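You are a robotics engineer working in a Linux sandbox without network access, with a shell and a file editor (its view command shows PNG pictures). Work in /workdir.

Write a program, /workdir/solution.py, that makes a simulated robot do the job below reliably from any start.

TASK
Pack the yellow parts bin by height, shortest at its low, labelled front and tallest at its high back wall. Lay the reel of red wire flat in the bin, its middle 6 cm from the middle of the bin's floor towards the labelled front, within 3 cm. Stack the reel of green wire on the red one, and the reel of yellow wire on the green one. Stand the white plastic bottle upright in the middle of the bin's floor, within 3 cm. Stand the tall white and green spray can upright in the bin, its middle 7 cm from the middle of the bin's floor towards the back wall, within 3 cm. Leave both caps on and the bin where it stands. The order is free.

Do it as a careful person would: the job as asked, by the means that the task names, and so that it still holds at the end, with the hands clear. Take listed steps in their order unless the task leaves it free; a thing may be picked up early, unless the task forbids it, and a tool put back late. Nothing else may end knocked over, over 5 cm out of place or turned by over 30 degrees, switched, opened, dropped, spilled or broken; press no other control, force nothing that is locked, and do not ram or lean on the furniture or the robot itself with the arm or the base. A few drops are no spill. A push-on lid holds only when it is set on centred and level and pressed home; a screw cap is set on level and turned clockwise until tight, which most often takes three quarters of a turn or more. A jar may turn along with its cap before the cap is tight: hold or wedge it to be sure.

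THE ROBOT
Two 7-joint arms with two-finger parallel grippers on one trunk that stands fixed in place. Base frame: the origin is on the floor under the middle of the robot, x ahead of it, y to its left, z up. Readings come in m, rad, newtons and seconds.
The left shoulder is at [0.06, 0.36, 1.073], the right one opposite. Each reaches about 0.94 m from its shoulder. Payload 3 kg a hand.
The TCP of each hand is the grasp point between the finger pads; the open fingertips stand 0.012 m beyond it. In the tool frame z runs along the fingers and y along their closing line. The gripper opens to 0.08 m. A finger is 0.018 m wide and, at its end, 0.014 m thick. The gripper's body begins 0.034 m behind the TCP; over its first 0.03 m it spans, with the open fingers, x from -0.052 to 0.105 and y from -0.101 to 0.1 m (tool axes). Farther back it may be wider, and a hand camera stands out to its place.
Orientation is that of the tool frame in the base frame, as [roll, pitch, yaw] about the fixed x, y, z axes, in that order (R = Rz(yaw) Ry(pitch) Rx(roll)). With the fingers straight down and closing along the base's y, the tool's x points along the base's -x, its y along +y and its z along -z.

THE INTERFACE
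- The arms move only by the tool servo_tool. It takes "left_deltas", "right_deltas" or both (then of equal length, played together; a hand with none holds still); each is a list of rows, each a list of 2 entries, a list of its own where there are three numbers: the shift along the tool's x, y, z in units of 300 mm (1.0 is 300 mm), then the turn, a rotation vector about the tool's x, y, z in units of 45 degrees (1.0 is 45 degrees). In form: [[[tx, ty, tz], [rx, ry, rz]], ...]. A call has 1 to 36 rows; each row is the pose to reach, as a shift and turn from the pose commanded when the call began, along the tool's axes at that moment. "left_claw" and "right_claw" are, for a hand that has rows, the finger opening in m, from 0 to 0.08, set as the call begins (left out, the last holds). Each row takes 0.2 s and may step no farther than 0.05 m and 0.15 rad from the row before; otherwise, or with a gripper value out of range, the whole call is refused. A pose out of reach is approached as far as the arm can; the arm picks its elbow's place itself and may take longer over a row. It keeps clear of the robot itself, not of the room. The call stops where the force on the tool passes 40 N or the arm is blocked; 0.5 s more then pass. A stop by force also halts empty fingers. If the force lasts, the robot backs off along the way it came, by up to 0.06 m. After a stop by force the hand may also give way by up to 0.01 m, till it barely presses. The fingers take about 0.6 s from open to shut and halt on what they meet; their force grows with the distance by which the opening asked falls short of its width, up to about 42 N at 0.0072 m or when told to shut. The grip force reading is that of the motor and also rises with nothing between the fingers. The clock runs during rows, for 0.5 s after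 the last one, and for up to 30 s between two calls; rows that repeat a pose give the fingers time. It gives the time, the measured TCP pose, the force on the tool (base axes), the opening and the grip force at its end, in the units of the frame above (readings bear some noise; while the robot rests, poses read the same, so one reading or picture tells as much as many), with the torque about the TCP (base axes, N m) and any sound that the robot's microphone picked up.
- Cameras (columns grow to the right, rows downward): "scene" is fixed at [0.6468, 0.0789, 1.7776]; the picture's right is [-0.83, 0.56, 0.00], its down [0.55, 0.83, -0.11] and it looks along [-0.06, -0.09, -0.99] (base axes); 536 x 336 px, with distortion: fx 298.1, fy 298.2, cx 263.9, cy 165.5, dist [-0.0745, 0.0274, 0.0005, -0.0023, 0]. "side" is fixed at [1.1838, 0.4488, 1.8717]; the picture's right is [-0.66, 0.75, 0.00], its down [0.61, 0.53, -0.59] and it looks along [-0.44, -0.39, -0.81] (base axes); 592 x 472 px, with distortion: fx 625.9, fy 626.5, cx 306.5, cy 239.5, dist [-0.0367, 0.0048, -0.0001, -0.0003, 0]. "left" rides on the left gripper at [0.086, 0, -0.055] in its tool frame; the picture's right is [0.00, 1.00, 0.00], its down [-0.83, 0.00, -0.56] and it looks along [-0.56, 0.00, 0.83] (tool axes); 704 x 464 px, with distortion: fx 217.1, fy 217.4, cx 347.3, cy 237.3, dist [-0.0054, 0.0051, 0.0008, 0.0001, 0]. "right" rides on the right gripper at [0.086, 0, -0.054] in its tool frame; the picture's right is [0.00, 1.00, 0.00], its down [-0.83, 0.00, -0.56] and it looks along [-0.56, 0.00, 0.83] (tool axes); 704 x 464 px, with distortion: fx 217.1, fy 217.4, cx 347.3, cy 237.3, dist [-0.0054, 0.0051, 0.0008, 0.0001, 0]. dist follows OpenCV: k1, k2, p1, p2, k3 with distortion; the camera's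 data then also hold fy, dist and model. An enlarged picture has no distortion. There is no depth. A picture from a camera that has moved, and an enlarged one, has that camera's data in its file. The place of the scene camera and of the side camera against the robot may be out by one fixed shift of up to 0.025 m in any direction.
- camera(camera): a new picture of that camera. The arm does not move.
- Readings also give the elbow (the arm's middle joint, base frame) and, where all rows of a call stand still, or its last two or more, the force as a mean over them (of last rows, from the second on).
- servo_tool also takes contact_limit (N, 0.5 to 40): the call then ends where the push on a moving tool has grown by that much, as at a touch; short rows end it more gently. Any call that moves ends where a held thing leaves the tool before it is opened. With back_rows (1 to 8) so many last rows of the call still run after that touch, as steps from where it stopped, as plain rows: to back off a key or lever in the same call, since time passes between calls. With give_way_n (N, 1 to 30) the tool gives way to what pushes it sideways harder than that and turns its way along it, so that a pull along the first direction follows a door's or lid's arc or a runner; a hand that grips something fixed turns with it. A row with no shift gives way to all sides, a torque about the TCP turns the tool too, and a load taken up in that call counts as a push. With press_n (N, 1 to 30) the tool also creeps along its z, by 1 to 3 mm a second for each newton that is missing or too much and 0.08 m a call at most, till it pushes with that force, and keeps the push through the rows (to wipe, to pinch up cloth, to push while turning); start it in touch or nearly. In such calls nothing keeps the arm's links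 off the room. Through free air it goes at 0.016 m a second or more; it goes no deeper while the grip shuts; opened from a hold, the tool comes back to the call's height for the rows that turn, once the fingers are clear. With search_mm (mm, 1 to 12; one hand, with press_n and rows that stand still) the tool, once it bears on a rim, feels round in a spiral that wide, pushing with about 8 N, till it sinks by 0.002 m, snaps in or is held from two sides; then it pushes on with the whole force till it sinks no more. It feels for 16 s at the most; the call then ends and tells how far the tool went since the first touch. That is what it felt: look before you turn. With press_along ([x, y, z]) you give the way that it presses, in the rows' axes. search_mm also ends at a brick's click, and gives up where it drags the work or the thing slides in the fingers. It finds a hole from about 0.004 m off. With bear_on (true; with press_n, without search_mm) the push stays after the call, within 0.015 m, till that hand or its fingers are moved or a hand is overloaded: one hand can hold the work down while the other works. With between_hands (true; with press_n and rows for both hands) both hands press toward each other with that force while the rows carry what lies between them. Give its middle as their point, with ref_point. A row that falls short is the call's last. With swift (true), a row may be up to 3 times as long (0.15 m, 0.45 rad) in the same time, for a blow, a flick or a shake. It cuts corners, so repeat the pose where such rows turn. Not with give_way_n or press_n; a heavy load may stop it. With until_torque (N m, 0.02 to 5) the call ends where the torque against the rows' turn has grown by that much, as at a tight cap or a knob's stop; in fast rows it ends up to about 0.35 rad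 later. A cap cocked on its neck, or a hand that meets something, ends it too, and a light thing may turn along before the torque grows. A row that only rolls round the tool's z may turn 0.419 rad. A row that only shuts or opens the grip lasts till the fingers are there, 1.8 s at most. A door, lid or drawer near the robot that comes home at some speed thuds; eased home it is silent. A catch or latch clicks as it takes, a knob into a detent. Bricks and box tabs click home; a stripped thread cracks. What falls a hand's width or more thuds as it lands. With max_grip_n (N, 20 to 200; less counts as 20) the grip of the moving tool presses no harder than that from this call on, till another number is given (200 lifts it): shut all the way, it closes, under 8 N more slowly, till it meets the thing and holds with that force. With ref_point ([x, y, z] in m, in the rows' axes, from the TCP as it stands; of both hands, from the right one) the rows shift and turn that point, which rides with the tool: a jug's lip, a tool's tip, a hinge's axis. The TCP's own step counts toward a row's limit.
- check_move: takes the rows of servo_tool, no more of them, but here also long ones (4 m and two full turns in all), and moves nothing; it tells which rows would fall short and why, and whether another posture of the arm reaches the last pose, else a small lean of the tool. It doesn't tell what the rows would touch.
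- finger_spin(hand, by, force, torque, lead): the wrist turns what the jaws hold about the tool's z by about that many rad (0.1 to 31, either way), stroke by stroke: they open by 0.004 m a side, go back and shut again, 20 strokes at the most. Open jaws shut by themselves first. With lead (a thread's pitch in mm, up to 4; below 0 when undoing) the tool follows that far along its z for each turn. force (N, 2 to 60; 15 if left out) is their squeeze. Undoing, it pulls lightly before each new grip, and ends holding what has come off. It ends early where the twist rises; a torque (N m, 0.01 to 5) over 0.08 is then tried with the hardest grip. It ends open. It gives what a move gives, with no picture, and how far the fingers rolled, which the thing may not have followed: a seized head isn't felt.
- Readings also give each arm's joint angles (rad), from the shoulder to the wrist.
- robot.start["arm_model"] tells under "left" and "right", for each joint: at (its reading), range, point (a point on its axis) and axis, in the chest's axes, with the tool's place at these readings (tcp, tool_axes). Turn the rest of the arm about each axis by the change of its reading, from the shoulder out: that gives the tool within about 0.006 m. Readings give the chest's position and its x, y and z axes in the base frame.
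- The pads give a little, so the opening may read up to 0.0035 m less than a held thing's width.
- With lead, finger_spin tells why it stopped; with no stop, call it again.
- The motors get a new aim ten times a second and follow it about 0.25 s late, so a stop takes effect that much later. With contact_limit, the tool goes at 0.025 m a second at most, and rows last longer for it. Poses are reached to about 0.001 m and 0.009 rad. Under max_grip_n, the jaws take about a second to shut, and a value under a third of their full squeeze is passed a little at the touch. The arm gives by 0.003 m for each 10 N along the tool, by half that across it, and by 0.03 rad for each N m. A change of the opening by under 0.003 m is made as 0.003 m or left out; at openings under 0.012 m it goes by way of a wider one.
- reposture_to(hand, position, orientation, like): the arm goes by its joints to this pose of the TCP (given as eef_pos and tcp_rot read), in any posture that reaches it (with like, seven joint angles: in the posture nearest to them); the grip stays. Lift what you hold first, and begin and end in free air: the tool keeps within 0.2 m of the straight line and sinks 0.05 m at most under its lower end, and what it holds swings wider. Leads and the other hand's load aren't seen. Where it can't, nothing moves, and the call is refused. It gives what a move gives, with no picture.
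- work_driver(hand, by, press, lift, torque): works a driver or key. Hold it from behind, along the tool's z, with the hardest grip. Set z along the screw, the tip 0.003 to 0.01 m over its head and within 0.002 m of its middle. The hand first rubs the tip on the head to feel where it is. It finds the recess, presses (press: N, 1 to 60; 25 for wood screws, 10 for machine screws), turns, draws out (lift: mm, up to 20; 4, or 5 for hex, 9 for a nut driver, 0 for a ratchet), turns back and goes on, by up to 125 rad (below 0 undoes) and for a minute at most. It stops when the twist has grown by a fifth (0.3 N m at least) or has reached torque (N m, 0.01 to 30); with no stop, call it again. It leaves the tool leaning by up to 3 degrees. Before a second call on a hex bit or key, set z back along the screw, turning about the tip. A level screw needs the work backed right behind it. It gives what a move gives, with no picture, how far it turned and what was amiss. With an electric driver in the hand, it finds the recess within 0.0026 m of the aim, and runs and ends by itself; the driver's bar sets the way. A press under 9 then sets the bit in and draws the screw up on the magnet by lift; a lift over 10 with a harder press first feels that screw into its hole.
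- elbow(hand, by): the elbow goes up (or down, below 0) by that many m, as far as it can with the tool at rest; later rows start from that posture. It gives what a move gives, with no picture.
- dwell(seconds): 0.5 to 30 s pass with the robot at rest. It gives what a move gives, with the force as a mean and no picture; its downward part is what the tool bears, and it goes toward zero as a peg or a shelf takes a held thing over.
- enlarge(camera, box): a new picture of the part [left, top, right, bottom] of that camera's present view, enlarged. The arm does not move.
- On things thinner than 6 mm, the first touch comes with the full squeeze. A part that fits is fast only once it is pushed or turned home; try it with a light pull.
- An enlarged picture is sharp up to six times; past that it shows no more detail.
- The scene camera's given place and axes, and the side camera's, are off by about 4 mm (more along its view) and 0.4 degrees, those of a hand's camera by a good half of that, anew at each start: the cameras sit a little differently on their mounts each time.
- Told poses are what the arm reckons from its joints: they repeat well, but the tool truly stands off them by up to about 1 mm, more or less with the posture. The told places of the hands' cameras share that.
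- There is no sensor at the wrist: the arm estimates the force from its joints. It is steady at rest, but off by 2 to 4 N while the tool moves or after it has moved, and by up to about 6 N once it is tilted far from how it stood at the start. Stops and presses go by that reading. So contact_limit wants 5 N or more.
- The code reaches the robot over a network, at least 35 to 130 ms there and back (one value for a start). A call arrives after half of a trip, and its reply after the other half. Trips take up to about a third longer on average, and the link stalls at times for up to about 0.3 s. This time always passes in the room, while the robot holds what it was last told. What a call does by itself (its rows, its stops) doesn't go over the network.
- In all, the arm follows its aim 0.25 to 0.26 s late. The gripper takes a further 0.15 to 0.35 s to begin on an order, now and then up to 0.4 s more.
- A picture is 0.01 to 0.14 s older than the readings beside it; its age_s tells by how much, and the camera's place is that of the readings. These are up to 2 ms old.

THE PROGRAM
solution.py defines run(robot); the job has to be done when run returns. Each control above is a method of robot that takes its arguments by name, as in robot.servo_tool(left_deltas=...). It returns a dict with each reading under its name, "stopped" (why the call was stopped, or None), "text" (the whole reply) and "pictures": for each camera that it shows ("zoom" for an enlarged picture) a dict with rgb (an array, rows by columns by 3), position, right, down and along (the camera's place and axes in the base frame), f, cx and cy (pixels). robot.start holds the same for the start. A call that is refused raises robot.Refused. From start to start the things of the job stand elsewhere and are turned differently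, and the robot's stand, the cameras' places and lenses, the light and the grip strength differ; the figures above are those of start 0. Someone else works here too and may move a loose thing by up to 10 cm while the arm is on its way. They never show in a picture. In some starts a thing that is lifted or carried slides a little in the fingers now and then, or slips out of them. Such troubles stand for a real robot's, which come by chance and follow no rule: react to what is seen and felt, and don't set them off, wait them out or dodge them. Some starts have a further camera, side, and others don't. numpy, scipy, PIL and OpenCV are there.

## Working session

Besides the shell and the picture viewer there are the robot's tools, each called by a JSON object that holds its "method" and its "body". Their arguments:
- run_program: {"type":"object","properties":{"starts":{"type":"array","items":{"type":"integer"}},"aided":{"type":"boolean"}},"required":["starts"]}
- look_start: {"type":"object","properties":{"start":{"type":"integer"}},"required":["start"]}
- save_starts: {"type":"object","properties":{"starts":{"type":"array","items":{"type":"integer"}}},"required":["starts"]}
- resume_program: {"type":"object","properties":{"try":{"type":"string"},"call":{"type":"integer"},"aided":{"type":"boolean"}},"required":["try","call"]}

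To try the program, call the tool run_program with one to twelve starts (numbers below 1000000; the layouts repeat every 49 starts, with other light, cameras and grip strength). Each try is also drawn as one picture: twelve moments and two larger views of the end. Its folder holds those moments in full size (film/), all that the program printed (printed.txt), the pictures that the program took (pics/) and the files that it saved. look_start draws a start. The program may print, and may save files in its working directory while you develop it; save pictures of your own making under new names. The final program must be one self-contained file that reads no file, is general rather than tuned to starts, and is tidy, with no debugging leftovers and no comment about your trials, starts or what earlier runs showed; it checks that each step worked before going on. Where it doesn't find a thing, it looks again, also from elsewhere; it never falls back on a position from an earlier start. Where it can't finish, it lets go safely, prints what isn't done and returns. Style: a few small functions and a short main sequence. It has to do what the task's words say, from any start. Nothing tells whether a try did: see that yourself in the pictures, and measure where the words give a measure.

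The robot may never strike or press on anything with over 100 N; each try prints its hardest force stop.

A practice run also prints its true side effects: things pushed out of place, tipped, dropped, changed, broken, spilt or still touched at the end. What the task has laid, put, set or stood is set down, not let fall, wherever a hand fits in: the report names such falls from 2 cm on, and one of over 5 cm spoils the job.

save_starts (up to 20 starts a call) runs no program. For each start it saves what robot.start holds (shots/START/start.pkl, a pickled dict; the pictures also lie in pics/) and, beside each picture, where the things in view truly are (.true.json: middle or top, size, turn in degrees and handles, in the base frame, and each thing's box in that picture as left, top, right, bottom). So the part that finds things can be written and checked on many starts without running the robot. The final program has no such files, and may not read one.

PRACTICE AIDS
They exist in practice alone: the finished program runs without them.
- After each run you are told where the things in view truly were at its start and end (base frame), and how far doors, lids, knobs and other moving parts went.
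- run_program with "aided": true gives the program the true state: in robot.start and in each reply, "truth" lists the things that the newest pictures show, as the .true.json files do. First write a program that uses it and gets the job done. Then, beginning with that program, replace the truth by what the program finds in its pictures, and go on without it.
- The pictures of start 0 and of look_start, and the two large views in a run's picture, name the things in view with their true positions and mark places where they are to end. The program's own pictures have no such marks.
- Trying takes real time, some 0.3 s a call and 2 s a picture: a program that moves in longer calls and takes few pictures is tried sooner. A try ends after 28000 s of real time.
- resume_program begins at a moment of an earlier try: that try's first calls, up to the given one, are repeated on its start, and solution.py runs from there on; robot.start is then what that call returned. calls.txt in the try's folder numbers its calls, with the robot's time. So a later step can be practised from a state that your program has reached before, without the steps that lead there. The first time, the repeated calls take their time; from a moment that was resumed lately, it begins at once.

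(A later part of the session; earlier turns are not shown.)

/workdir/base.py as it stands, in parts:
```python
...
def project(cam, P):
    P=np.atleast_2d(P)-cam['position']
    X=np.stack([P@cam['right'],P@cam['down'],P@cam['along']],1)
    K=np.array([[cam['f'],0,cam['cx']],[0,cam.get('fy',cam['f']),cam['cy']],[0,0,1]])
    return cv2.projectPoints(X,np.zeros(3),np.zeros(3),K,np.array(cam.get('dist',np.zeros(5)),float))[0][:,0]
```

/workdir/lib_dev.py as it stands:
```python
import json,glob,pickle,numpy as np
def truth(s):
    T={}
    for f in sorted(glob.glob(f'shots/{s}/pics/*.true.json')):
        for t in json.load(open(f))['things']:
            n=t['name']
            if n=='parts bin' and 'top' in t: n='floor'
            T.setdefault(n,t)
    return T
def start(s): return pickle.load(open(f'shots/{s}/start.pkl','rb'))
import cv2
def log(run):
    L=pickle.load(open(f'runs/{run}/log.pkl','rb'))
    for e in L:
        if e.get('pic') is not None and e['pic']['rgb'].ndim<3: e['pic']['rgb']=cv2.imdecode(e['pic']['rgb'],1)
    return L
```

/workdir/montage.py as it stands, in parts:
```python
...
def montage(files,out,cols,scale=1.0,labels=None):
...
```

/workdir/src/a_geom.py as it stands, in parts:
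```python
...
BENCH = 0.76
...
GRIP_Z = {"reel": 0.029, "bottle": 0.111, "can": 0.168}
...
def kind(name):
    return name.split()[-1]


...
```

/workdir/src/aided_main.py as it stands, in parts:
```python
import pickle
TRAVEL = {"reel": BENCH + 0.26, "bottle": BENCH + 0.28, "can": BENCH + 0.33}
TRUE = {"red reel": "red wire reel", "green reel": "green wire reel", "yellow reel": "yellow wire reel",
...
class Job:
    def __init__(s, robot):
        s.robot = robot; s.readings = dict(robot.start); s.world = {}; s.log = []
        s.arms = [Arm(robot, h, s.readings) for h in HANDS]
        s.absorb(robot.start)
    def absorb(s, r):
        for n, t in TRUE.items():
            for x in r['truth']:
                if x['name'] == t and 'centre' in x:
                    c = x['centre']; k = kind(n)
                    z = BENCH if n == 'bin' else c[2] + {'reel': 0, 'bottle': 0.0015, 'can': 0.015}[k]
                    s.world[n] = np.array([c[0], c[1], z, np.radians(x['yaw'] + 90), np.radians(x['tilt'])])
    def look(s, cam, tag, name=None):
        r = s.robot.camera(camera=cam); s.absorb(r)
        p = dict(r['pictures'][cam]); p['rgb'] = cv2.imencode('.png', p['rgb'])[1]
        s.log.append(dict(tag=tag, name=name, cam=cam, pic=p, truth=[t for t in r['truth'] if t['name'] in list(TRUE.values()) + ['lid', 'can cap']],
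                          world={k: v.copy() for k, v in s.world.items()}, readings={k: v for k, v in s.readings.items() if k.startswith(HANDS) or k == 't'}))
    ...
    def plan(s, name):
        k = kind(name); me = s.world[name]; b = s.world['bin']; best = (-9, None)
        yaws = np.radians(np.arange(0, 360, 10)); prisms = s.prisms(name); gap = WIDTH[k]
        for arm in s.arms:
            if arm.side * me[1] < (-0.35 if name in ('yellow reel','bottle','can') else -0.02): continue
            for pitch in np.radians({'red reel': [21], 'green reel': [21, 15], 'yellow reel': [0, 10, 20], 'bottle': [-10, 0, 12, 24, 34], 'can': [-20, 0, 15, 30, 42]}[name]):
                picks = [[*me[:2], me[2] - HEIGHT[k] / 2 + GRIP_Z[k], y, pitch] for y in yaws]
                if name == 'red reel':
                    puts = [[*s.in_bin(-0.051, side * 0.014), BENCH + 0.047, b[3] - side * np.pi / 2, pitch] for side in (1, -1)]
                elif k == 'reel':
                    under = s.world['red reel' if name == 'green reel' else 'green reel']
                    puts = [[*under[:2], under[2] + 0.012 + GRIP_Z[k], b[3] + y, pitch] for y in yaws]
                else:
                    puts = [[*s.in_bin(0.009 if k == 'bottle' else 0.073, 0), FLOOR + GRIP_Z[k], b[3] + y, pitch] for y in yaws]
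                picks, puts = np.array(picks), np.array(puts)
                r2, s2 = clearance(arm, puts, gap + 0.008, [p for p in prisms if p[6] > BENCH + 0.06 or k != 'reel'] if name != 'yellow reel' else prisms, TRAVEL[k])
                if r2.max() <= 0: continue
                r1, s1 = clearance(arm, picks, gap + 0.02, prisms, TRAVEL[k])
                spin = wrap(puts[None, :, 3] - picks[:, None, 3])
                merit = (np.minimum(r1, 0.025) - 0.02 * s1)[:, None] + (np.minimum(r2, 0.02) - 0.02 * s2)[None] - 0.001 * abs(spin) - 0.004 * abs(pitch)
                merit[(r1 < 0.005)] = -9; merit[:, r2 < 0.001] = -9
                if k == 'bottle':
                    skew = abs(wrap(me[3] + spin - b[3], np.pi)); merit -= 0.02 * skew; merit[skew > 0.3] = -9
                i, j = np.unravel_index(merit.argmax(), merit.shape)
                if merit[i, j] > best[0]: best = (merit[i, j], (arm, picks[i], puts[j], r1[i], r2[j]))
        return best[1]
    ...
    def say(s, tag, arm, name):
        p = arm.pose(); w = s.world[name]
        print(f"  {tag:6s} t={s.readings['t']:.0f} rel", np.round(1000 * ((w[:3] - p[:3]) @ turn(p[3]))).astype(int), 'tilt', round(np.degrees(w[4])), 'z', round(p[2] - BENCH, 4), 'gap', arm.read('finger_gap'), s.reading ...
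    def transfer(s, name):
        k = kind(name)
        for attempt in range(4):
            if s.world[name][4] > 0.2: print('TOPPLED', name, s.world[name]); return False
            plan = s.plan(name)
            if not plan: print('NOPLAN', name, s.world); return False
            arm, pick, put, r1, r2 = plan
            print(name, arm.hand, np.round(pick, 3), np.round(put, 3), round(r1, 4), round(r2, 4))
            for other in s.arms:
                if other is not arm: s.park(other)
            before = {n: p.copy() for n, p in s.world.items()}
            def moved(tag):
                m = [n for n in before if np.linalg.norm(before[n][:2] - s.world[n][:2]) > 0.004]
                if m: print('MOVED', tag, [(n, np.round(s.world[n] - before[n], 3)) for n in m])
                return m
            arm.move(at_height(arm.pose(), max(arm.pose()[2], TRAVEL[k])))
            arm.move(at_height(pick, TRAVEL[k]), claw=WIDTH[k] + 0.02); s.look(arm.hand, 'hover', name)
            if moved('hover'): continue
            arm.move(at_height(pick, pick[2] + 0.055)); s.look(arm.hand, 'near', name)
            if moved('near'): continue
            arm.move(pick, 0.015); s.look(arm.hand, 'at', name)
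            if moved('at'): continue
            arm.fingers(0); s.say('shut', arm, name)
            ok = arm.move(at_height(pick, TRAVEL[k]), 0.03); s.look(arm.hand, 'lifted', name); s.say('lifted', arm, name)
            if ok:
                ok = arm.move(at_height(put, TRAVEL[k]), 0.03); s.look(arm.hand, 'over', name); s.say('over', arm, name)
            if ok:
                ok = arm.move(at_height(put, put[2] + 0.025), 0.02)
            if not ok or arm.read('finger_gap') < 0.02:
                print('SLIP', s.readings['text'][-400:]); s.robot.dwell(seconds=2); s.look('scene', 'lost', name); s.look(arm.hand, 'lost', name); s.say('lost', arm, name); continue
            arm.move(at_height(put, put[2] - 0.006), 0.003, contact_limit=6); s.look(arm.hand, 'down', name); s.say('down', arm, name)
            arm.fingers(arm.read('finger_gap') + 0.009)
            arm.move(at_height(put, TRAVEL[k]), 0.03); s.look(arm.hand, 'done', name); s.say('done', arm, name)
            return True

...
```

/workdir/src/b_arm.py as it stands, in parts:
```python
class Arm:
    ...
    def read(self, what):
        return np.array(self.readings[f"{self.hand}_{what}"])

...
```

View /workdir/dev/m0.png

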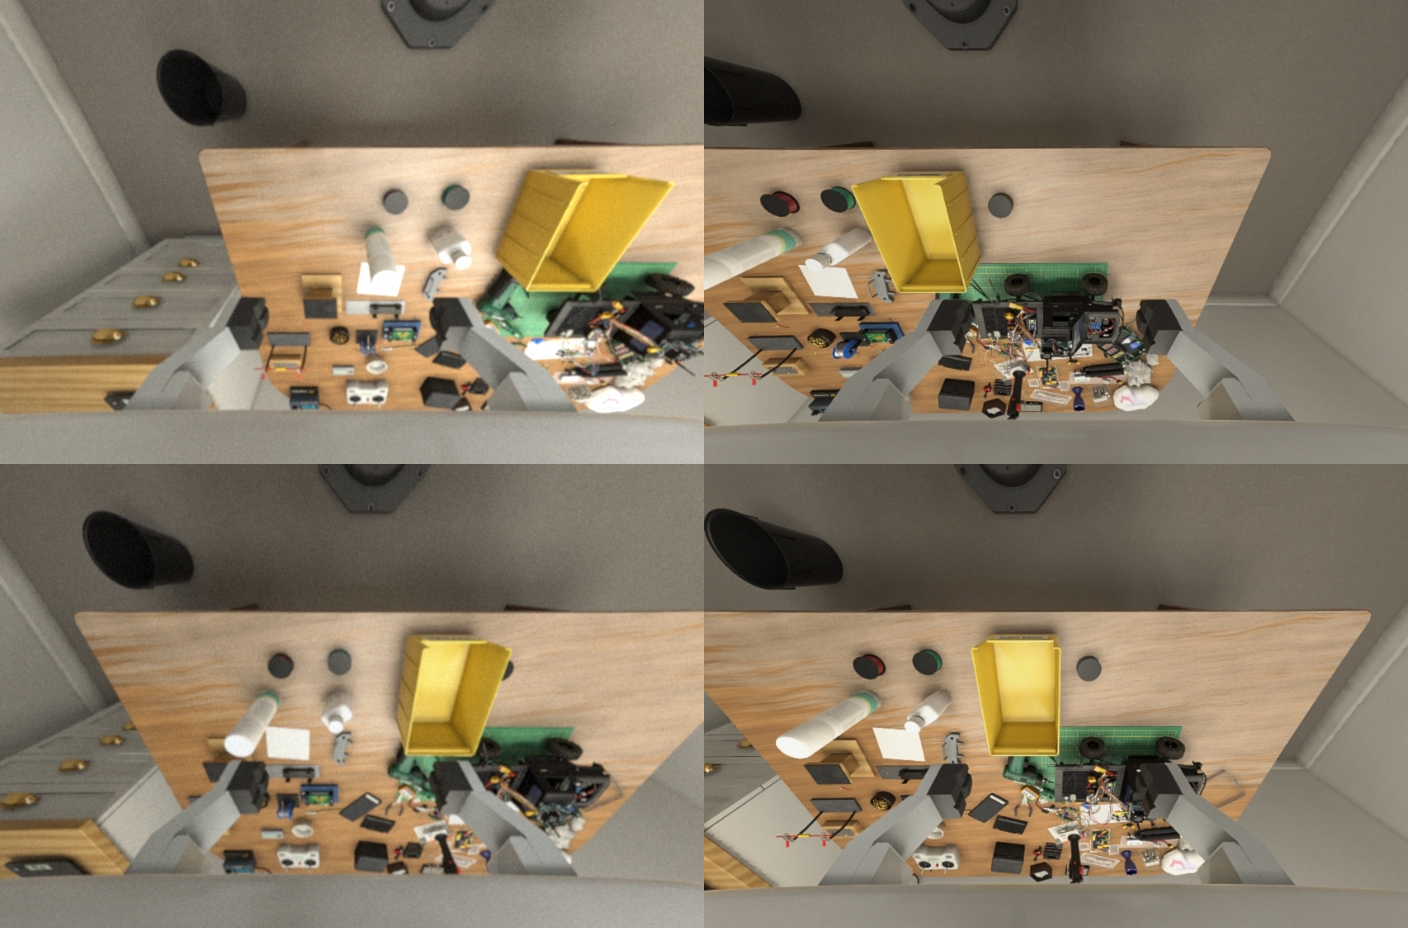

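View /workdir/dev/m1.png

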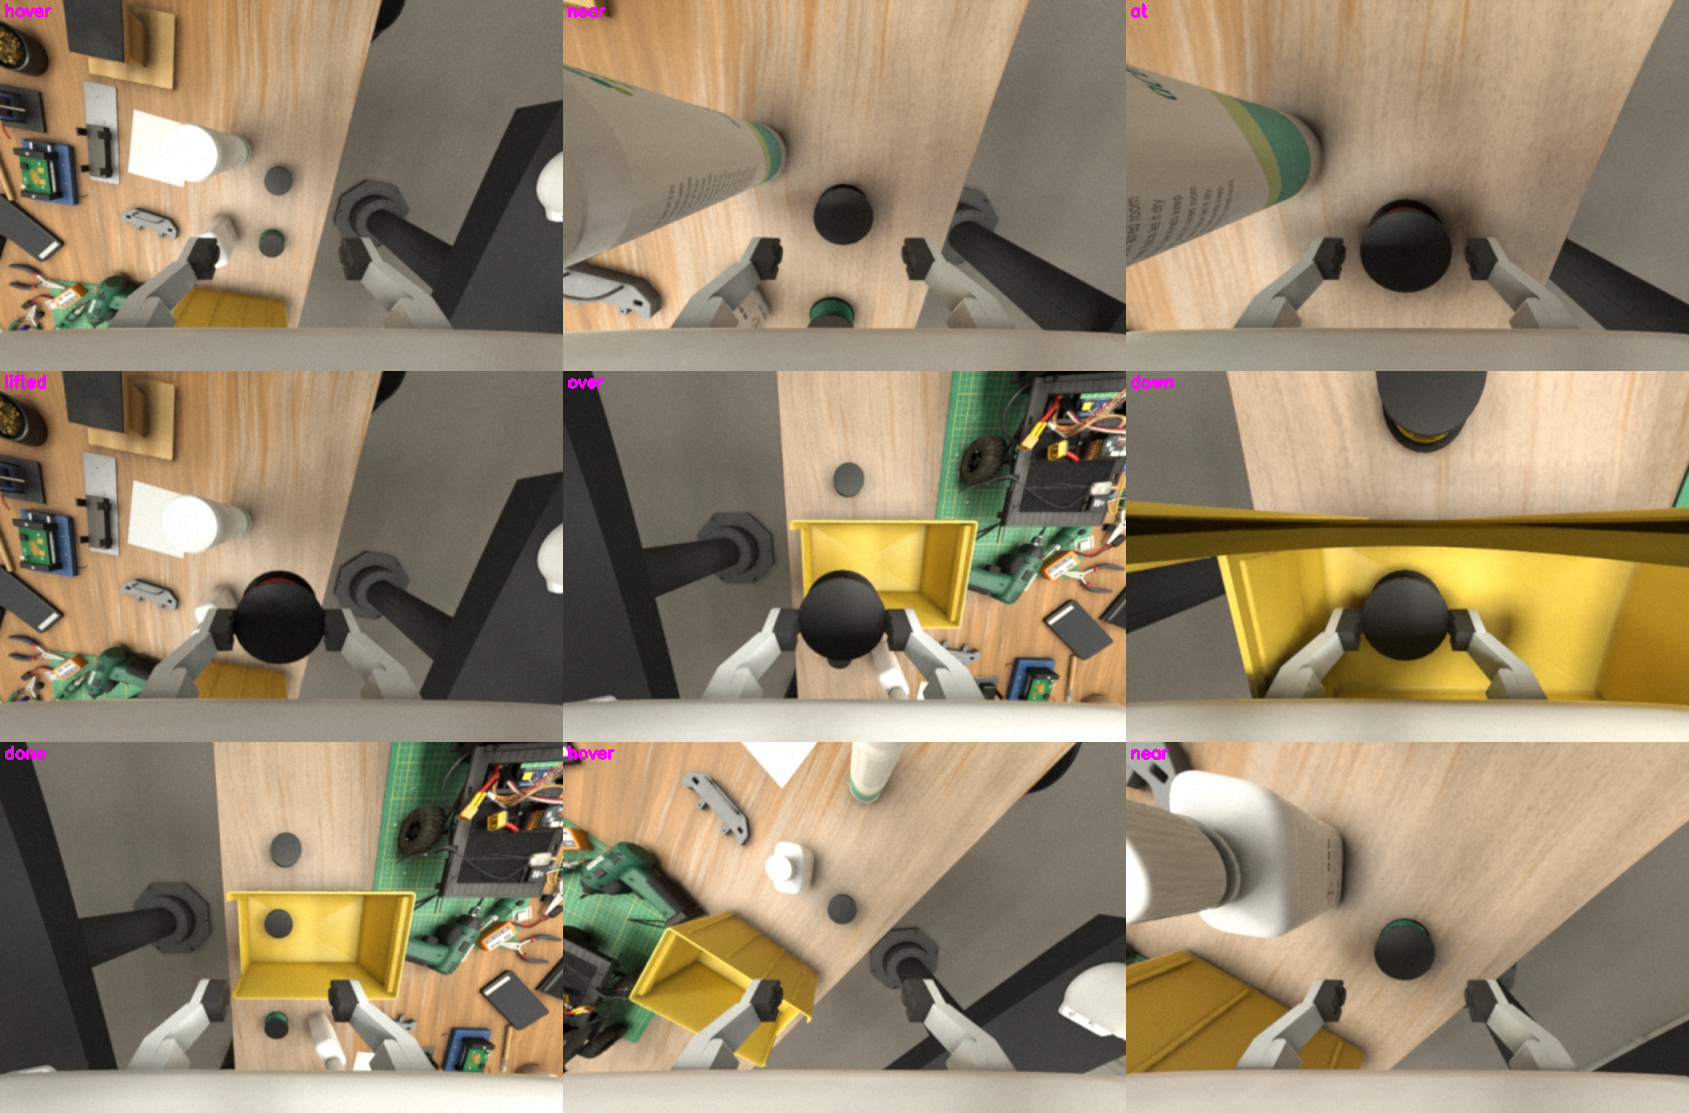

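```bash
cd /workdir && python3 - <<'E'
s=open('src/aided_main.py').read()
s=s.replace("k = kind(name); me = s.world[name]; b =","k = kind(name); GRIP_Z['reel'] = 0.022 if name == 'red reel' else 0.018; me = s.world[name]; b =")
s=s.replace("""        print(f"  {tag:6s} t=""","""        s.f.write(' '.join(map(str, (f"  {tag:6s} t=""").replace("s.readings.get('sound', ''))","s.readings.get('sound', ''), '\\n')))); s.f.flush()")
s=s.replace("s.log = []","s.log = []; s.f = open('say.txt', 'w')")
s=s.replace("print(name, arm.hand, np.round(pick, 3), np.round(put, 3), round(r1, 4), round(r2, 4))","print(name, arm.hand, np.round(pick, 3), np.round(put, 3), round(r1, 4), round(r2, 4), file=s.f)")
s=s.replace("print('SLIP', s.readings['text'][-400:])","print('SLIP', name)")
s=s.replace("print('NOPLAN', name, s.world)","print('NOPLAN', name, s.world[name])")
s=s.replace('"bottle": BENCH + 0.28','"bottle": BENCH + 0.32')
s=s.replace("s.look(arm.hand, 'near', name)","s.absorb(s.readings)")
open('src/aided2.py','w').write(s)
E
cat src/a_geom.py src/b_arm.py src/aided2.py > solution.py; python3 -c "import solution"
```

```text
(no output)
```

{"method": "run_program", "body": {"starts": [5,9,8,10,14], "aided": true}}

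```text
start 5: the program ran to its end; ended at 123 s after 81 calls; force stops 0; side effects: alcohol/cap is still touched; picture: runs/007_start5/film.png
truly, at the start (base frame, m): red wire reel middle [0.616, -0.235, 0.772], turned 95.0 degrees; parts bin top [0.66, 0.1, 0.764], turned -90.0 degrees; green wire reel middle [0.64, -0.125, 0.772], turned 67.0 degrees; yellow wire reel middle [0.604, 0.325, 0.772], turned 37.0 degrees; alcohol bottle middle [0.736, -0.032, 0.818], turned -102.0 degrees; activator can middle [0.693, -0.259, 0.837], turned -170.0 degrees; can cap middle [0.693, -0.259, 0.92], turned -170.0 degrees; parts bin middle [0.66, 0.1, 0.822], turned -90.0 degrees; radio aerial middle [0.823, 0.223, 0.859], turned to 0.6 degrees (shut -45.0, open 3.0); lid middle [0.736, -0.032, 0.87], turned -102.0 degrees; motor lead middle [0.847, 0.286, 0.863], turned to -0.0 degrees (shut 0.0, open 60.0); battery socket middle [0.871, 0.257, 0.869], turned to 0.0 degrees (shut -25.0, open 0.0); video lead middle [0.899, 0.311, 0.935], turned to 0.0 degrees (shut -50.0, open 50.0); video loom middle [0.887, 0.299, 0.898], turned to -0.0 degrees (shut -25.0, open 25.0); rear wheel middle [0.831, 0.268, 0.796], turned to 0.0 degrees (shut 0.0, open 360.0); cooling fan middle [0.9, 0.347, 0.946], turned to 0.0 degrees (shut 0.0, open 360.0)
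truly, at the end (base frame, m): red wire reel middle [0.609, 0.086, 0.776], turned 75.0 degrees; parts bin top [0.66, 0.1, 0.764], turned -90.0 degrees; green wire reel middle [0.608, 0.086, 0.8], turned -13.0 degrees; yellow wire reel middle [0.608, 0.085, 0.824], turned 37.0 degrees; alcohol bottle middle [0.416, -0.474, 1.067], turned 179.0 degrees; activator can middle [0.693, -0.259, 0.837], turned -170.0 degrees; lid middle [0.417, -0.474, 1.119], turned 179.0 degrees; can cap middle [0.693, -0.259, 0.92], turned -170.0 degrees
truly, parts that move: radio aerial turns from -45 (shut) to 3 (open) degrees: 0.6 at the start, 0.6 to 0.6 on the way, 0.6 at the end; motor lead turns from 0 (shut) to 60 (open) degrees: -0 at the start, -0 to -0 on the way, -0 at the end; battery socket turns from -25 (shut) to 0 (open) degrees: 0 at the start, 0 to 0 on the way, 0 at the end; video lead turns from -50 (shut) to 50 (open) degrees: 0 at the start, 0 to 0 on the way, 0 at the end; video loom turns from -25 (shut) to 25 (open) degrees: -0 at the start, -0 to -0 on the way, -0 at the end; rear wheel turns from 0 (shut) to 360 (open) degrees: 0 at the start, 0 to 0 on the way, 0 at the end; cooling fan turns from 0 (shut) to 360 (open) degrees: 0 at the start, 0 to 0 on the way, 0 at the end; video aerial turns from -50 (shut) to 50 (open) degrees: 0 at the start, 0 to 0 on the way, 0 at the end
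NOPLAN can [ 0.693     -0.259      0.852     -1.3962634  0.       ]

start 9: the program ran to its end; ended at 161 s after 114 calls; force stops 0; side effects: none; picture: runs/007_start9/film.png
truly, at the start (base frame, m): red wire reel middle [0.59, -0.25, 0.772], turned -90.0 degrees; parts bin top [0.661, 0.064, 0.764], turned -171.0 degrees; green wire reel middle [0.59, -0.13, 0.772], turned -90.0 degrees; yellow wire reel middle [0.639, 0.353, 0.772], turned 2.0 degrees; alcohol bottle middle [0.708, -0.182, 0.818], turned -72.0 degrees; activator can middle [0.566, -0.329, 0.837], turned -10.0 degrees; can cap middle [0.566, -0.329, 0.92], turned -10.0 degrees; radio aerial middle [0.823, 0.173, 0.859], turned to 0.6 degrees (shut -45.0, open 3.0); lid middle [0.708, -0.182, 0.87], turned -72.0 degrees; parts bin middle [0.661, 0.064, 0.822], turned -171.0 degrees; motor lead middle [0.847, 0.235, 0.863], turned to -0.0 degrees (shut 0.0, open 60.0); battery socket middle [0.871, 0.207, 0.869], turned to 0.0 degrees (shut -25.0, open 0.0); video loom middle [0.887, 0.249, 0.898], turned to -0.0 degrees (shut -25.0, open 25.0); video lead middle [0.899, 0.261, 0.935], turned to 0.0 degrees (shut -50.0, open 50.0); cooling fan middle [0.9, 0.297, 0.946], turned to 0.0 degrees (shut 0.0, open 360.0); rear wheel middle [0.832, 0.218, 0.796], turned to 0.0 degrees (shut 0.0, open 360.0)
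truly, at the end (base frame, m): red wire reel middle [0.668, 0.116, 0.776], turned 79.0 degrees; parts bin top [0.661, 0.064, 0.764], turned -171.0 degrees; green wire reel middle [0.667, 0.116, 0.8], turned -91.0 degrees; yellow wire reel middle [0.667, 0.116, 0.824], turned 0.0 degrees; alcohol bottle middle [0.662, 0.055, 0.822], turned 7.0 degrees; activator can middle [0.673, -0.007, 0.841], turned -11.0 degrees
truly, parts that move: radio aerial turns from -45 (shut) to 3 (open) degrees: 0.6 at the start, 0.6 to 0.6 on the way, 0.6 at the end; motor lead turns from 0 (shut) to 60 (open) degrees: -0 at the start, -0 to -0 on the way, -0 at the end; battery socket turns from -25 (shut) to 0 (open) degrees: 0 at the start, 0 to 0 on the way, 0 at the end; video loom turns from -25 (shut) to 25 (open) degrees: -0 at the start, -0 to -0 on the way, -0 at the end; video lead turns from -50 (shut) to 50 (open) degrees: 0 at the start, 0 to 0 on the way, 0 at the end; cooling fan turns from 0 (shut) to 360 (open) degrees: 0 at the start, 0 to 0 on the way, 0 at the end; rear wheel turns from 0 (shut) to 360 (open) degrees: 0 at the start, 0 to 0 on the way, 0 at the end; cab door turns from 0 (shut) to 65 (open) degrees: 0 at the start, 0 to 0 on the way, 0 at the end
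SLIP bottle

start 8: the program ran to its end; ended at 50 s after 40 calls; force stops 0; side effects: wire reel green tipped; wire reel green was dropped, not set down; wire reel green doesn't lie flat; picture: runs/007_start8/film.png
truly, at the start (base frame, m): red wire reel middle [0.685, -0.241, 0.772], turned -133.0 degrees; parts bin top [0.76, 0.1, 0.764], turned -90.0 degrees; green wire reel middle [0.681, -0.098, 0.772], turned 111.0 degrees; yellow wire reel middle [0.721, 0.276, 0.772], turned 169.0 degrees; alcohol bottle middle [0.84, -0.145, 0.818], turned -164.0 degrees; activator can middle [0.838, -0.367, 0.837], turned -80.0 degrees; parts bin middle [0.76, 0.1, 0.822], turned -90.0 degrees; can cap middle [0.838, -0.367, 0.92], turned -80.0 degrees; lid middle [0.84, -0.145, 0.87], turned -164.0 degrees; radio aerial middle [0.923, 0.223, 0.859], turned to 0.6 degrees (shut -45.0, open 3.0)
truly, at the end (base frame, m): red wire reel middle [0.71, 0.114, 0.776], turned -133.0 degrees; parts bin top [0.76, 0.1, 0.764], turned -90.0 degrees; green wire reel middle [0.155, -0.051, 0.072], turned 66.0 degrees; yellow wire reel middle [0.721, 0.276, 0.772], turned 169.0 degrees; alcohol bottle middle [0.84, -0.145, 0.818], turned -164.0 degrees; activator can middle [0.838, -0.367, 0.837], turned -80.0 degrees
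truly, parts that move: radio aerial turns from -45 (shut) to 3 (open) degrees: 0.6 at the start, 0.6 to 0.6 on the way, 0.6 at the end; motor lead turns from 0 (shut) to 60 (open) degrees: -0 at the start, -0 to -0 on the way, -0 at the end; battery socket turns from -25 (shut) to 0 (open) degrees: 0 at the start, 0 to 0 on the way, 0 at the end; rear wheel turns from 0 (shut) to 360 (open) degrees: 0 at the start, 0 to 0 on the way, 0 at the end; video loom turns from -25 (shut) to 25 (open) degrees: -0 at the start, -0 to -0 on the way, -0 at the end; video lead turns from -50 (shut) to 50 (open) degrees: 0 at the start, 0 to 0 on the way, 0 at the end; driver trigger slides from 0 (shut) to 6 (open) mm: -0 at the start, -0 to -0 on the way, -0 at the end; tweezers arm turns from 0 (shut) to 8 (open) degrees: -0 at the start, -0 to -0 on the way, -0 at the end
SLIP green reel
TOPPLED green reel [ 0.155      -0.051       0.072       2.72271363  1.57079633]

start 10: the program ran to its end; ended at 208 s after 147 calls; force stops 0; side effects: none; picture: runs/007_start10/film.png
truly, at the start (base frame, m): red wire reel middle [0.687, -0.327, 0.772], turned 95.0 degrees; parts bin top [0.742, 0.039, 0.764], turned -55.0 degrees; green wire reel middle [0.697, -0.188, 0.772], turned 16.0 degrees; yellow wire reel middle [0.705, 0.282, 0.772], turned 11.0 degrees; alcohol bottle middle [0.83, -0.15, 0.818], turned -90.0 degrees; activator can middle [0.77, -0.316, 0.837], turned -152.0 degrees; parts bin middle [0.742, 0.039, 0.822], turned -55.0 degrees; can cap middle [0.77, -0.316, 0.92], turned -152.0 degrees; radio aerial middle [0.923, 0.173, 0.859], turned to 0.6 degrees (shut -45.0, open 3.0); motor lead middle [0.947, 0.235, 0.863], turned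 to -0.0 degrees (shut 0.0, open 60.0); battery socket middle [0.971, 0.207, 0.869], turned to 0.0 degrees (shut -25.0, open 0.0); video lead middle [0.999, 0.261, 0.935], turned to 0.0 degrees (shut -50.0, open 50.0); video loom middle [0.987, 0.249, 0.898], turned to -0.0 degrees (shut -25.0, open 25.0); cab door middle [0.941, 0.342, 0.862], turned to 0.0 degrees (shut 0.0, open 65.0); cooling fan middle [1.0, 0.297, 0.946], turned to 0.0 degrees (shut 0.0, open 360.0); rear wheel middle [0.932, 0.218, 0.796], turned to 0.0 degrees (shut 0.0, open 360.0)
truly, at the end (base frame, m): red wire reel middle [0.708, -0.002, 0.776], turned 66.0 degrees; parts bin top [0.742, 0.039, 0.764], turned -55.0 degrees; green wire reel middle [0.708, -0.002, 0.8], turned 37.0 degrees; yellow wire reel middle [0.708, -0.002, 0.824], turned -41.0 degrees; alcohol bottle middle [0.75, 0.043, 0.822], turned -55.0 degrees; activator can middle [0.8, 0.082, 0.841], turned -127.0 degrees
truly, parts that move: radio aerial turns from -45 (shut) to 3 (open) degrees: 0.6 at the start, 0.6 to 0.6 on the way, 0.6 at the end; motor lead turns from 0 (shut) to 60 (open) degrees: -0 at the start, -0 to -0 on the way, -0 at the end; battery socket turns from -25 (shut) to 0 (open) degrees: 0 at the start, 0 to 0 on the way, 0 at the end; video lead turns from -50 (shut) to 50 (open) degrees: 0 at the start, 0 to 0 on the way, 0 at the end; video loom turns from -25 (shut) to 25 (open) degrees: -0 at the start, -0 to -0 on the way, -0 at the end; cab door turns from 0 (shut) to 65 (open) degrees: 0 at the start, 0 to 0 on the way, 0 at the end; cooling fan turns from 0 (shut) to 360 (open) degrees: 0 at the start, 0 to 0 on the way, 0 at the end; rear wheel turns from 0 (shut) to 360 (open)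 degrees: 0 at the start, 0 to 0 on the way, 0 at the end
SLIP red reel
MOVED near [('green reel', array([ 0.   , -0.007,  0.   ,  0.   ,  0.   ]))]
MOVED hover [('green reel', array([-0.005, -0.081,  0.   ,  0.087,  0.   ]))]
SLIP yellow reel
SLIP yellow reel

start 14: the program ran to its end; ended at 39 s after 26 calls; force stops 0; side effects: wire reel red tipped; picture: runs/007_start14/film.png
truly, at the start (base frame, m): red wire reel middle [0.652, -0.239, 0.772], turned -154.0 degrees; parts bin top [0.71, 0.05, 0.764], turned -90.0 degrees; green wire reel middle [0.657, -0.111, 0.772], turned -25.0 degrees; yellow wire reel middle [0.683, 0.366, 0.772], turned -82.0 degrees; alcohol bottle middle [0.754, -0.162, 0.818], turned -25.0 degrees; activator can middle [0.766, -0.237, 0.837], turned 173.0 degrees; can cap middle [0.766, -0.237, 0.92], turned 173.0 degrees; lid middle [0.754, -0.162, 0.87], turned -25.0 degrees; radio aerial middle [0.873, 0.173, 0.859], turned to 0.6 degrees (shut -45.0, open 3.0); motor lead middle [0.897, 0.235, 0.863], turned to -0.0 degrees (shut 0.0, open 60.0); cab door middle [0.891, 0.342, 0.862], turned to 0.0 degrees (shut 0.0, open 65.0); parts bin middle [0.71, 0.05, 0.822], turned -90.0 degrees; cooling fan middle [0.95, 0.297, 0.946], turned to 0.0 degrees (shut 0.0, open 360.0); video lead middle [0.949, 0.261, 0.935], turned to 0.0 degrees (shut -50.0, open 50.0); video loom middle [0.937, 0.249, 0.898], turned to -0.0 degrees (shut -25.0, open 25.0); battery socket middle [0.921, 0.207, 0.869], turned to 0.0 degrees (shut -25.0, open 0.0)
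truly, at the end (base frame, m): red wire reel middle [0.645, 0.082, 0.776], turned 30.0 degrees; parts bin top [0.71, 0.051, 0.764], turned -90.0 degrees; green wire reel middle [0.657, -0.111, 0.772], turned -25.0 degrees; yellow wire reel middle [0.683, 0.366, 0.772], turned -82.0 degrees; alcohol bottle middle [0.754, -0.162, 0.818], turned -25.0 degrees; activator can middle [0.766, -0.237, 0.837], turned 173.0 degrees
truly, parts that move: radio aerial turns from -45 (shut) to 3 (open) degrees: 0.6 at the start, 0.6 to 0.6 on the way, 0.6 at the end; motor lead turns from 0 (shut) to 60 (open) degrees: -0 at the start, -0 to -0 on the way, -0 at the end; cab door turns from 0 (shut) to 65 (open) degrees: 0 at the start, 0 to 0 on the way, 0 at the end; cooling fan turns from 0 (shut) to 360 (open) degrees: 0 at the start, 0 to 0 on the way, 0 at the end; video lead turns from -50 (shut) to 50 (open) degrees: 0 at the start, 0 to 0 on the way, 0 at the end; video loom turns from -25 (shut) to 25 (open) degrees: -0 at the start, -0 to -0 on the way, -0 at the end; battery socket turns from -25 (shut) to 0 (open) degrees: 0 at the start, 0 to 0 on the way, 0 at the end; truck camera turns from 0 (shut) to 48 (open) degrees: -0 at the start, -0 to -0 on the way, -0 at the end
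SLIP red reel
TOPPLED red reel [0.645      0.082      0.776      2.0943951  3.14159265]
```

```bash
cd /workdir; for s in 5 9 8 10 14; do echo == $s; cut -c1-130 runs/007_start$s/say.txt | grep -v '  done'; done
```

```text
== 5
red reel right [ 0.616 -0.235  0.782  1.92   0.367] [0.609 0.086 0.807 1.571 0.367] 0.012 0.0035
  shut   t=21 rel [ 0  0 -9] tilt 0 z 0.0209 gap 0.0529   
  lifted t=24 rel [ 0  0 -9] tilt 0 z 0.2601 gap 0.0529   
  over   t=26 rel [ 0  1 -9] tilt 0 z 0.2604 gap 0.0529   
  down   t=32 rel [ 0  0 -8] tilt 0 z 0.0415 gap 0.0529   
green reel right [ 0.64  -0.125  0.778  2.793  0.367] [0.609 0.086 0.806 1.396 0.367] 0.0236 0.0039
  shut   t=46 rel [ 0  0 -6] tilt 0 z 0.0177 gap 0.0531   
  lifted t=48 rel [ 0 -1 -5] tilt 0 z 0.2604 gap 0.0531   
  over   t=51 rel [ 0  1 -6] tilt 0 z 0.2597 gap 0.0531   
  down   t=57 rel [ 0  1 -5] tilt 0 z 0.0455 gap 0.0531 stopped in row 11 (right hand): the force on the tool changed by as much a
yellow reel left [0.604 0.325 0.778 1.222 0.175] [0.608 0.086 0.83  1.222 0.175] 0.0246 0.0066
  shut   t=75 rel [-1  0 -7] tilt 0 z 0.0186 gap 0.0531   
  lifted t=77 rel [-1  1 -6] tilt 0 z 0.2593 gap 0.0531   
  over   t=80 rel [-1  0 -6] tilt 0 z 0.2606 gap 0.0531   
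  down   t=85 rel [ 0  0 -6] tilt 0 z 0.07 gap 0.0531 stopped in row 11 (left hand): the force on the tool changed by as much as w
bottle right [ 0.736 -0.032  0.871  1.396  0.   ] [0.669 0.1   0.875 1.571 0.   ] 0.0308 0.0241
  shut   t=104 rel [ -1   0 -51] tilt 0 z 0.11 gap 0.0294   
  lifted t=106 rel [ -1   1 -50] tilt 0 z 0.3202 gap 0.0294   
  over   t=108 rel [ -1   1 -51] tilt 0 z 0.3205 gap 0.0294   
  down   t=114 rel [ -1   1 -51] tilt 0 z 0.1141 gap 0.0294 stopped in row 11 (right hand): the force on the tool changed by as mu
== 9
red reel right [ 0.59  -0.25   0.782  0.349  0.367] [ 0.667  0.117  0.807 -2.985  0.367] 0.0133 0.0035
  shut   t=18 rel [ 0  0 -9] tilt 0 z 0.0215 gap 0.0529   
  lifted t=20 rel [  0  -1 -10] tilt 0 z 0.2598 gap 0.0529   
  over   t=26 rel [  0   1 -10] tilt 0 z 0.2606 gap 0.0529   
  down   t=32 rel [ 0  1 -9] tilt 0 z 0.0418 gap 0.0529   
green reel right [ 0.59  -0.13   0.778  3.491  0.367] [0.668 0.116 0.806 3.473 0.367] 0.0236 0.0041
  shut   t=44 rel [ 0  1 -6] tilt 0 z 0.0178 gap 0.0532   
  lifted t=46 rel [ 0  0 -5] tilt 0 z 0.2599 gap 0.0532   
  over   t=48 rel [ 0  1 -5] tilt 0 z 0.2611 gap 0.0532   
  down   t=54 rel [ 1  0 -6] tilt 0 z 0.0457 gap 0.0532 stopped in row 11 (right hand): the force on the tool changed by as much a
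yellow reel left [0.639 0.353 0.778 3.142 0.   ] [0.667 0.116 0.83  3.124 0.   ] 0.026 0.008
  shut   t=78 rel [ 0  0 -5] tilt 0 z 0.017 gap 0.0524   
  lifted t=80 rel [ 0  0 -5] tilt 0 z 0.2599 gap 0.0524   
  over   t=82 rel [ 0  1 -5] tilt 0 z 0.2593 gap 0.0524   
  down   t=88 rel [ 0  0 -5] tilt 0 z 0.0688 gap 0.0524 stopped in row 11 (left hand): the force on the tool changed by as much as
bottle right [ 0.708 -0.182  0.871  0.175  0.   ] [0.662 0.055 0.875 1.553 0.   ] 0.0408 0.024
  shut   t=109 rel [  1   0 -51] tilt 0 z 0.1105 gap 0.0297   
  lifted t=110 rel [   2   -2 -154] tilt 0 z 0.213 gap 0.0 stopped in row 4 (right hand): the held thing left the tool; the comman
  lost   t=110 rel [   2   -2 -154] tilt 0 z 0.213 gap 0.0 stopped in row 4 (right hand): the held thing left the tool; the comman
bottle right [ 0.71  -0.184  0.871  0.175  0.   ] [0.662 0.055 0.875 1.553 0.   ] 0.0428 0.024
  shut   t=121 rel [  0   1 -51] tilt 0 z 0.1103 gap 0.03   
  lifted t=123 rel [  0   0 -51] tilt 1 z 0.3203 gap 0.03   
  over   t=126 rel [  0   0 -51] tilt 0 z 0.3181 gap 0.03   
  down   t=131 rel [  0   1 -51] tilt 0 z 0.1143 gap 0.03 stopped in row 11 (right hand): the force on the tool changed by as much
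can right [ 0.566 -0.329  0.928  0.     0.   ] [ 0.672 -0.008  0.932 -0.017  0.   ] 0.1755 0.035
  shut   t=144 rel [  0   0 -75] tilt 0 z 0.1674 gap 0.0515   
  lifted t=146 rel [ -1   0 -75] tilt 0 z 0.3297 gap 0.0515   
  over   t=149 rel [  0   0 -75] tilt 0 z 0.3316 gap 0.0515   
  down   t=154 rel [  0  -1 -74] tilt 0 z 0.1714 gap 0.0515 stopped in row 11 (right hand): the force on the tool changed by as mu
== 8
red reel right [ 0.685 -0.241  0.782  4.712  0.367] [ 0.709  0.114  0.807 -1.571  0.367] 0.0276 0.0035
  shut   t=19 rel [  0  -1 -10] tilt 0 z 0.0223 gap 0.0528   
  lifted t=22 rel [  0   0 -10] tilt 0 z 0.2593 gap 0.0528   
  over   t=25 rel [ -1   1 -10] tilt 0 z 0.2599 gap 0.0528   
  down   t=30 rel [  0   0 -10] tilt 0 z 0.0421 gap 0.0528   
green reel right [ 0.681 -0.098  0.778  4.538  0.367] [0.71  0.114 0.806 4.887 0.367] 0.0236 0.0039
  shut   t=42 rel [ 0  0 -5] tilt 0 z 0.0174 gap 0.0528   
  lifted t=44 rel [  28 -450 -816] tilt 172 z 0.2012 gap 0.0 stopped in row 7 (right hand): the held thing left the tool; the comm
  lost   t=44 rel [  46 -526 -889] tilt 90 z 0.2012 gap 0.0 stopped in row 7 (right hand): the held thing left the tool; the comma
== 10
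red reel right [ 0.687 -0.327  0.782  2.443  0.367] [ 7.080e-01 -2.000e-03  8.070e-01  2.182e+00  3.670e-01] 0.0153 0.0035
  shut   t=22 rel [  0   0 -10] tilt 0 z 0.0218 gap 0.0527   
  lifted t=24 rel [   1    0 -244] tilt 0 z 0.2555 gap 0.0 stopped in row 8 (right hand): the held thing left the tool; the comman
  lost   t=24 rel [   1    0 -244] tilt 0 z 0.2555 gap 0.0 stopped in row 8 (right hand): the held thing left the tool; the comman
red reel right [ 0.686 -0.326  0.782  2.443  0.367] [ 7.080e-01 -2.000e-03  8.070e-01  2.182e+00  3.670e-01] 0.0152 0.0035
  shut   t=34 rel [  0   0 -10] tilt 0 z 0.0222 gap 0.0527   
  lifted t=36 rel [ -1   1 -10] tilt 0 z 0.2591 gap 0.0527   
  over   t=39 rel [  0   0 -11] tilt 0 z 0.2606 gap 0.0527   
  down   t=45 rel [  0   0 -10] tilt 0 z 0.0424 gap 0.0527 stopped in row 11 (right hand): the force on the tool changed by as muc
green reel right [ 0.697 -0.188  0.778  3.491  0.367] [ 7.080e-01 -2.000e-03  8.060e-01  2.007e+00  3.670e-01] 0.0194 0.004
green reel right [ 0.697 -0.195  0.778  2.269  0.262] [ 7.080e-01 -2.000e-03  8.060e-01  2.182e+00  2.620e-01] 0.0189 0.0016
green reel right [ 0.692 -0.276  0.778  1.745  0.367] [ 7.080e-01 -2.000e-03  8.060e-01  2.007e+00  3.670e-01] 0.0179 0.004
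  shut   t=67 rel [ 0  1 -6] tilt 0 z 0.0184 gap 0.0522   
  lifted t=69 rel [ 0  0 -6] tilt 0 z 0.2604 gap 0.0522   
  over   t=72 rel [ 1  0 -5] tilt 0 z 0.259 gap 0.0522   
  down   t=78 rel [ 0  0 -6] tilt 0 z 0.0458 gap 0.0522 stopped in row 11 (right hand): the force on the tool changed by as much a
yellow reel left [0.705 0.282 0.778 2.967 0.   ] [ 7.080e-01 -2.000e-03  8.300e-01  2.356e+00  0.000e+00] 0.026 0.008
  shut   t=100 rel [ 0  0 -5] tilt 0 z 0.0175 gap 0.0527   
  lifted t=101 rel [   3   -3 -136] tilt 0 z 0.1481 gap 0.011 stopped in row 5 (left hand): the held thing left the tool; the comm
  lost   t=101 rel [   3   -3 -136] tilt 0 z 0.1481 gap 0.011 stopped in row 5 (left hand): the held thing left the tool; the comm
yellow reel left [0.703 0.286 0.778 2.967 0.   ] [ 7.080e-01 -2.000e-03  8.300e-01  2.356e+00  0.000e+00] 0.026 0.008
  shut   t=112 rel [ 0 -1 -6] tilt 0 z 0.018 gap 0.052   
  lifted t=115 rel [   2    0 -183] tilt 5 z 0.26 gap 0.0525   
  over   t=116 rel [  49  -19 -247] tilt 0 z 0.2594 gap 0.0 stopped in row 1 (left hand): the held thing left the tool; the comman
  lost   t=116 rel [  49  -19 -247] tilt 0 z 0.2594 gap 0.0 stopped in row 1 (left hand): the held thing left the tool; the comman
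yellow reel left [0.658 0.308 0.778 2.967 0.   ] [ 7.080e-01 -2.000e-03  8.300e-01  2.356e+00  0.000e+00] 0.026 0.008
  shut   t=126 rel [ 1 -1 -6] tilt 0 z 0.0176 gap 0.0527   
  lifted t=128 rel [ 1  0 -5] tilt 1 z 0.2593 gap 0.0527   
  over   t=131 rel [ 0  0 -5] tilt 0 z 0.2619 gap 0.0527   
  down   t=137 rel [ 0  0 -5] tilt 0 z 0.0694 gap 0.0527 stopped in row 11 (left hand): the force on the tool changed by as much a
bottle right [ 0.83  -0.15   0.871  0.    -0.175] [ 0.749  0.044  0.875  0.611 -0.175] 0.0403 0.0205
  shut   t=158 rel [  0  -1 -51] tilt 0 z 0.1108 gap 0.03   
  lifted t=160 rel [  1  -1 -52] tilt 0 z 0.3193 gap 0.03   
  over   t=163 rel [  1  -1 -52] tilt 0 z 0.3203 gap 0.03   
  down   t=168 rel [  0  -1 -52] tilt 0 z 0.1154 gap 0.03 stopped in row 10 (right hand): the force on the tool changed by as much
can right [ 0.77  -0.316  0.928  3.142  0.524] [0.802 0.081 0.932 3.578 0.524] 0.148 0.0412
  shut   t=185 rel [  0  -2 -76] tilt 0 z 0.1683 gap 0.051   
  lifted t=187 rel [  0  -1 -76] tilt 1 z 0.3297 gap 0.051   
  over   t=191 rel [ -1   0 -75] tilt 1 z 0.3304 gap 0.051   
  down   t=197 rel [  0   0 -75] tilt 1 z 0.1722 gap 0.051 stopped in row 11 (right hand): the force on the tool changed by as muc
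== 14
red reel right [ 0.652 -0.239  0.782  4.189  0.367] [0.659 0.036 0.807 1.571 0.367] 0.0222 0.0035
  shut   t=23 rel [  0   0 -10] tilt 0 z 0.0219 gap 0.0529   
  lifted t=26 rel [ 1  0 -9] tilt 0 z 0.2592 gap 0.0529   
  over   t=32 rel [  67   32 -244] tilt 180 z 0.2601 gap 0.0 stopped in row 13 (right hand): the held thing left the tool; the com
  lost   t=32 rel [  67   32 -244] tilt 180 z 0.2601 gap 0.0 stopped in row 13 (right hand): the held thing left the tool; the com
```

```bash
cd /workdir && cat > t3.py <<'E'
from lib_dev import *; from base import project; from montage import montage
import solution as S
ims=[];lab=[]
for s in (0,1,4,5,7,8,9,10,11,12,13,14):
    L=log(f'006_start{s}')
    e=L[2]; ims.append(e['pic']['rgb'][110:330,100:560,::-1].copy()); lab.append(s)
    o=f'{s:2d} '
    for e in L[2:4]:
        im=e['pic']['rgb']; W=e['world']
        def at(p):
            u,v=project(e['pic'],np.array(p))[0].round().astype(int); return np.median(im[v-1:v+2,u-1:u+2].reshape(-1,3),0).astype(int)
        o+=f" hand {np.median(im[430:460,250:450].reshape(-1,3),0).astype(int)} bench {at(W['red reel'][:3]+(-.045,0,-.012))} reel {at(W['red reel'][:3]+(0,0,.012))} cap {at(W['can'][:3]+(0,0,.092))}|"
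    print(o)
montage(ims,'dev/m0.png',3,1.2,lab)
E
python3 t3.py
```

```text
 0  hand [126 124 119] bench [143 123 107] reel [53 54 52] cap [232 226 216]| hand [120 118 114] bench [142 120 102] reel [35 34 34] cap [141 136 130]|
 1  hand [105 102  99] bench [156 136 116] reel [49 48 47] cap [225 222 216]| hand [117 111 106] bench [163 133 112] reel [43 40 38] cap [254 243 233]|
 4  hand [111 104  96] bench [121 100  82] reel [34 31 30] cap [228 217 205]| hand [126 122 117] bench [139 116  97] reel [35 33 32] cap [255 255 252]|
 5  hand [145 141 128] bench [158 136 107] reel [55 52 49] cap [255 255 255]| hand [124 120 109] bench [143 122  98] reel [32 31 28] cap [223 228 223]|
 7  hand [141 137 130] bench [166 144 117] reel [56 54 51] cap [241 245 245]| hand [130 124 113] bench [166 139 109] reel [41 39 35] cap [246 247 242]|
 8  hand [130 118 104] bench [159 127  99] reel [50 44 39] cap [232 212 193]| hand [137 126 112] bench [178 145 113] reel [44 40 36] cap [255 252 233]|
 9  hand [104 103 100] bench [117 102  85] reel [36 36 33] cap [205 202 192]| hand [101  99  94] bench [130 112  94] reel [33 32 30] cap [128 127 118]|
10  hand [140 134 131] bench [149 124 108] reel [34 33 32] cap [238 230 226]| hand [129 128 127] bench [141 121 106] reel [31 31 30] cap [237 236 234]|
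11  hand [119 116 113] bench [125 105  88] reel [44 43 41] cap [119 116 110]| hand [109 103  98] bench [121  98  81] reel [29 27 26] cap [210 199 190]|
12  hand [127 121 118] bench [128 108  94] reel [45 43 43] cap [209 201 198]| hand [137 136 134] bench [153 133 115] reel [36 37 36] cap [140 138 132]|
13  hand [115 112 106] bench [132 112  90] reel [36 35 32] cap [121 122 115]| hand [95 92 87] bench [117  98  79] reel [22 21 20] cap [196 190 177]|
14  hand [147 142 138] bench [171 147 128] reel [48 47 46] cap [252 247 242]| hand [119 115 114] bench [143 119 104] reel [30 29 30] cap [217 210 205]|
```

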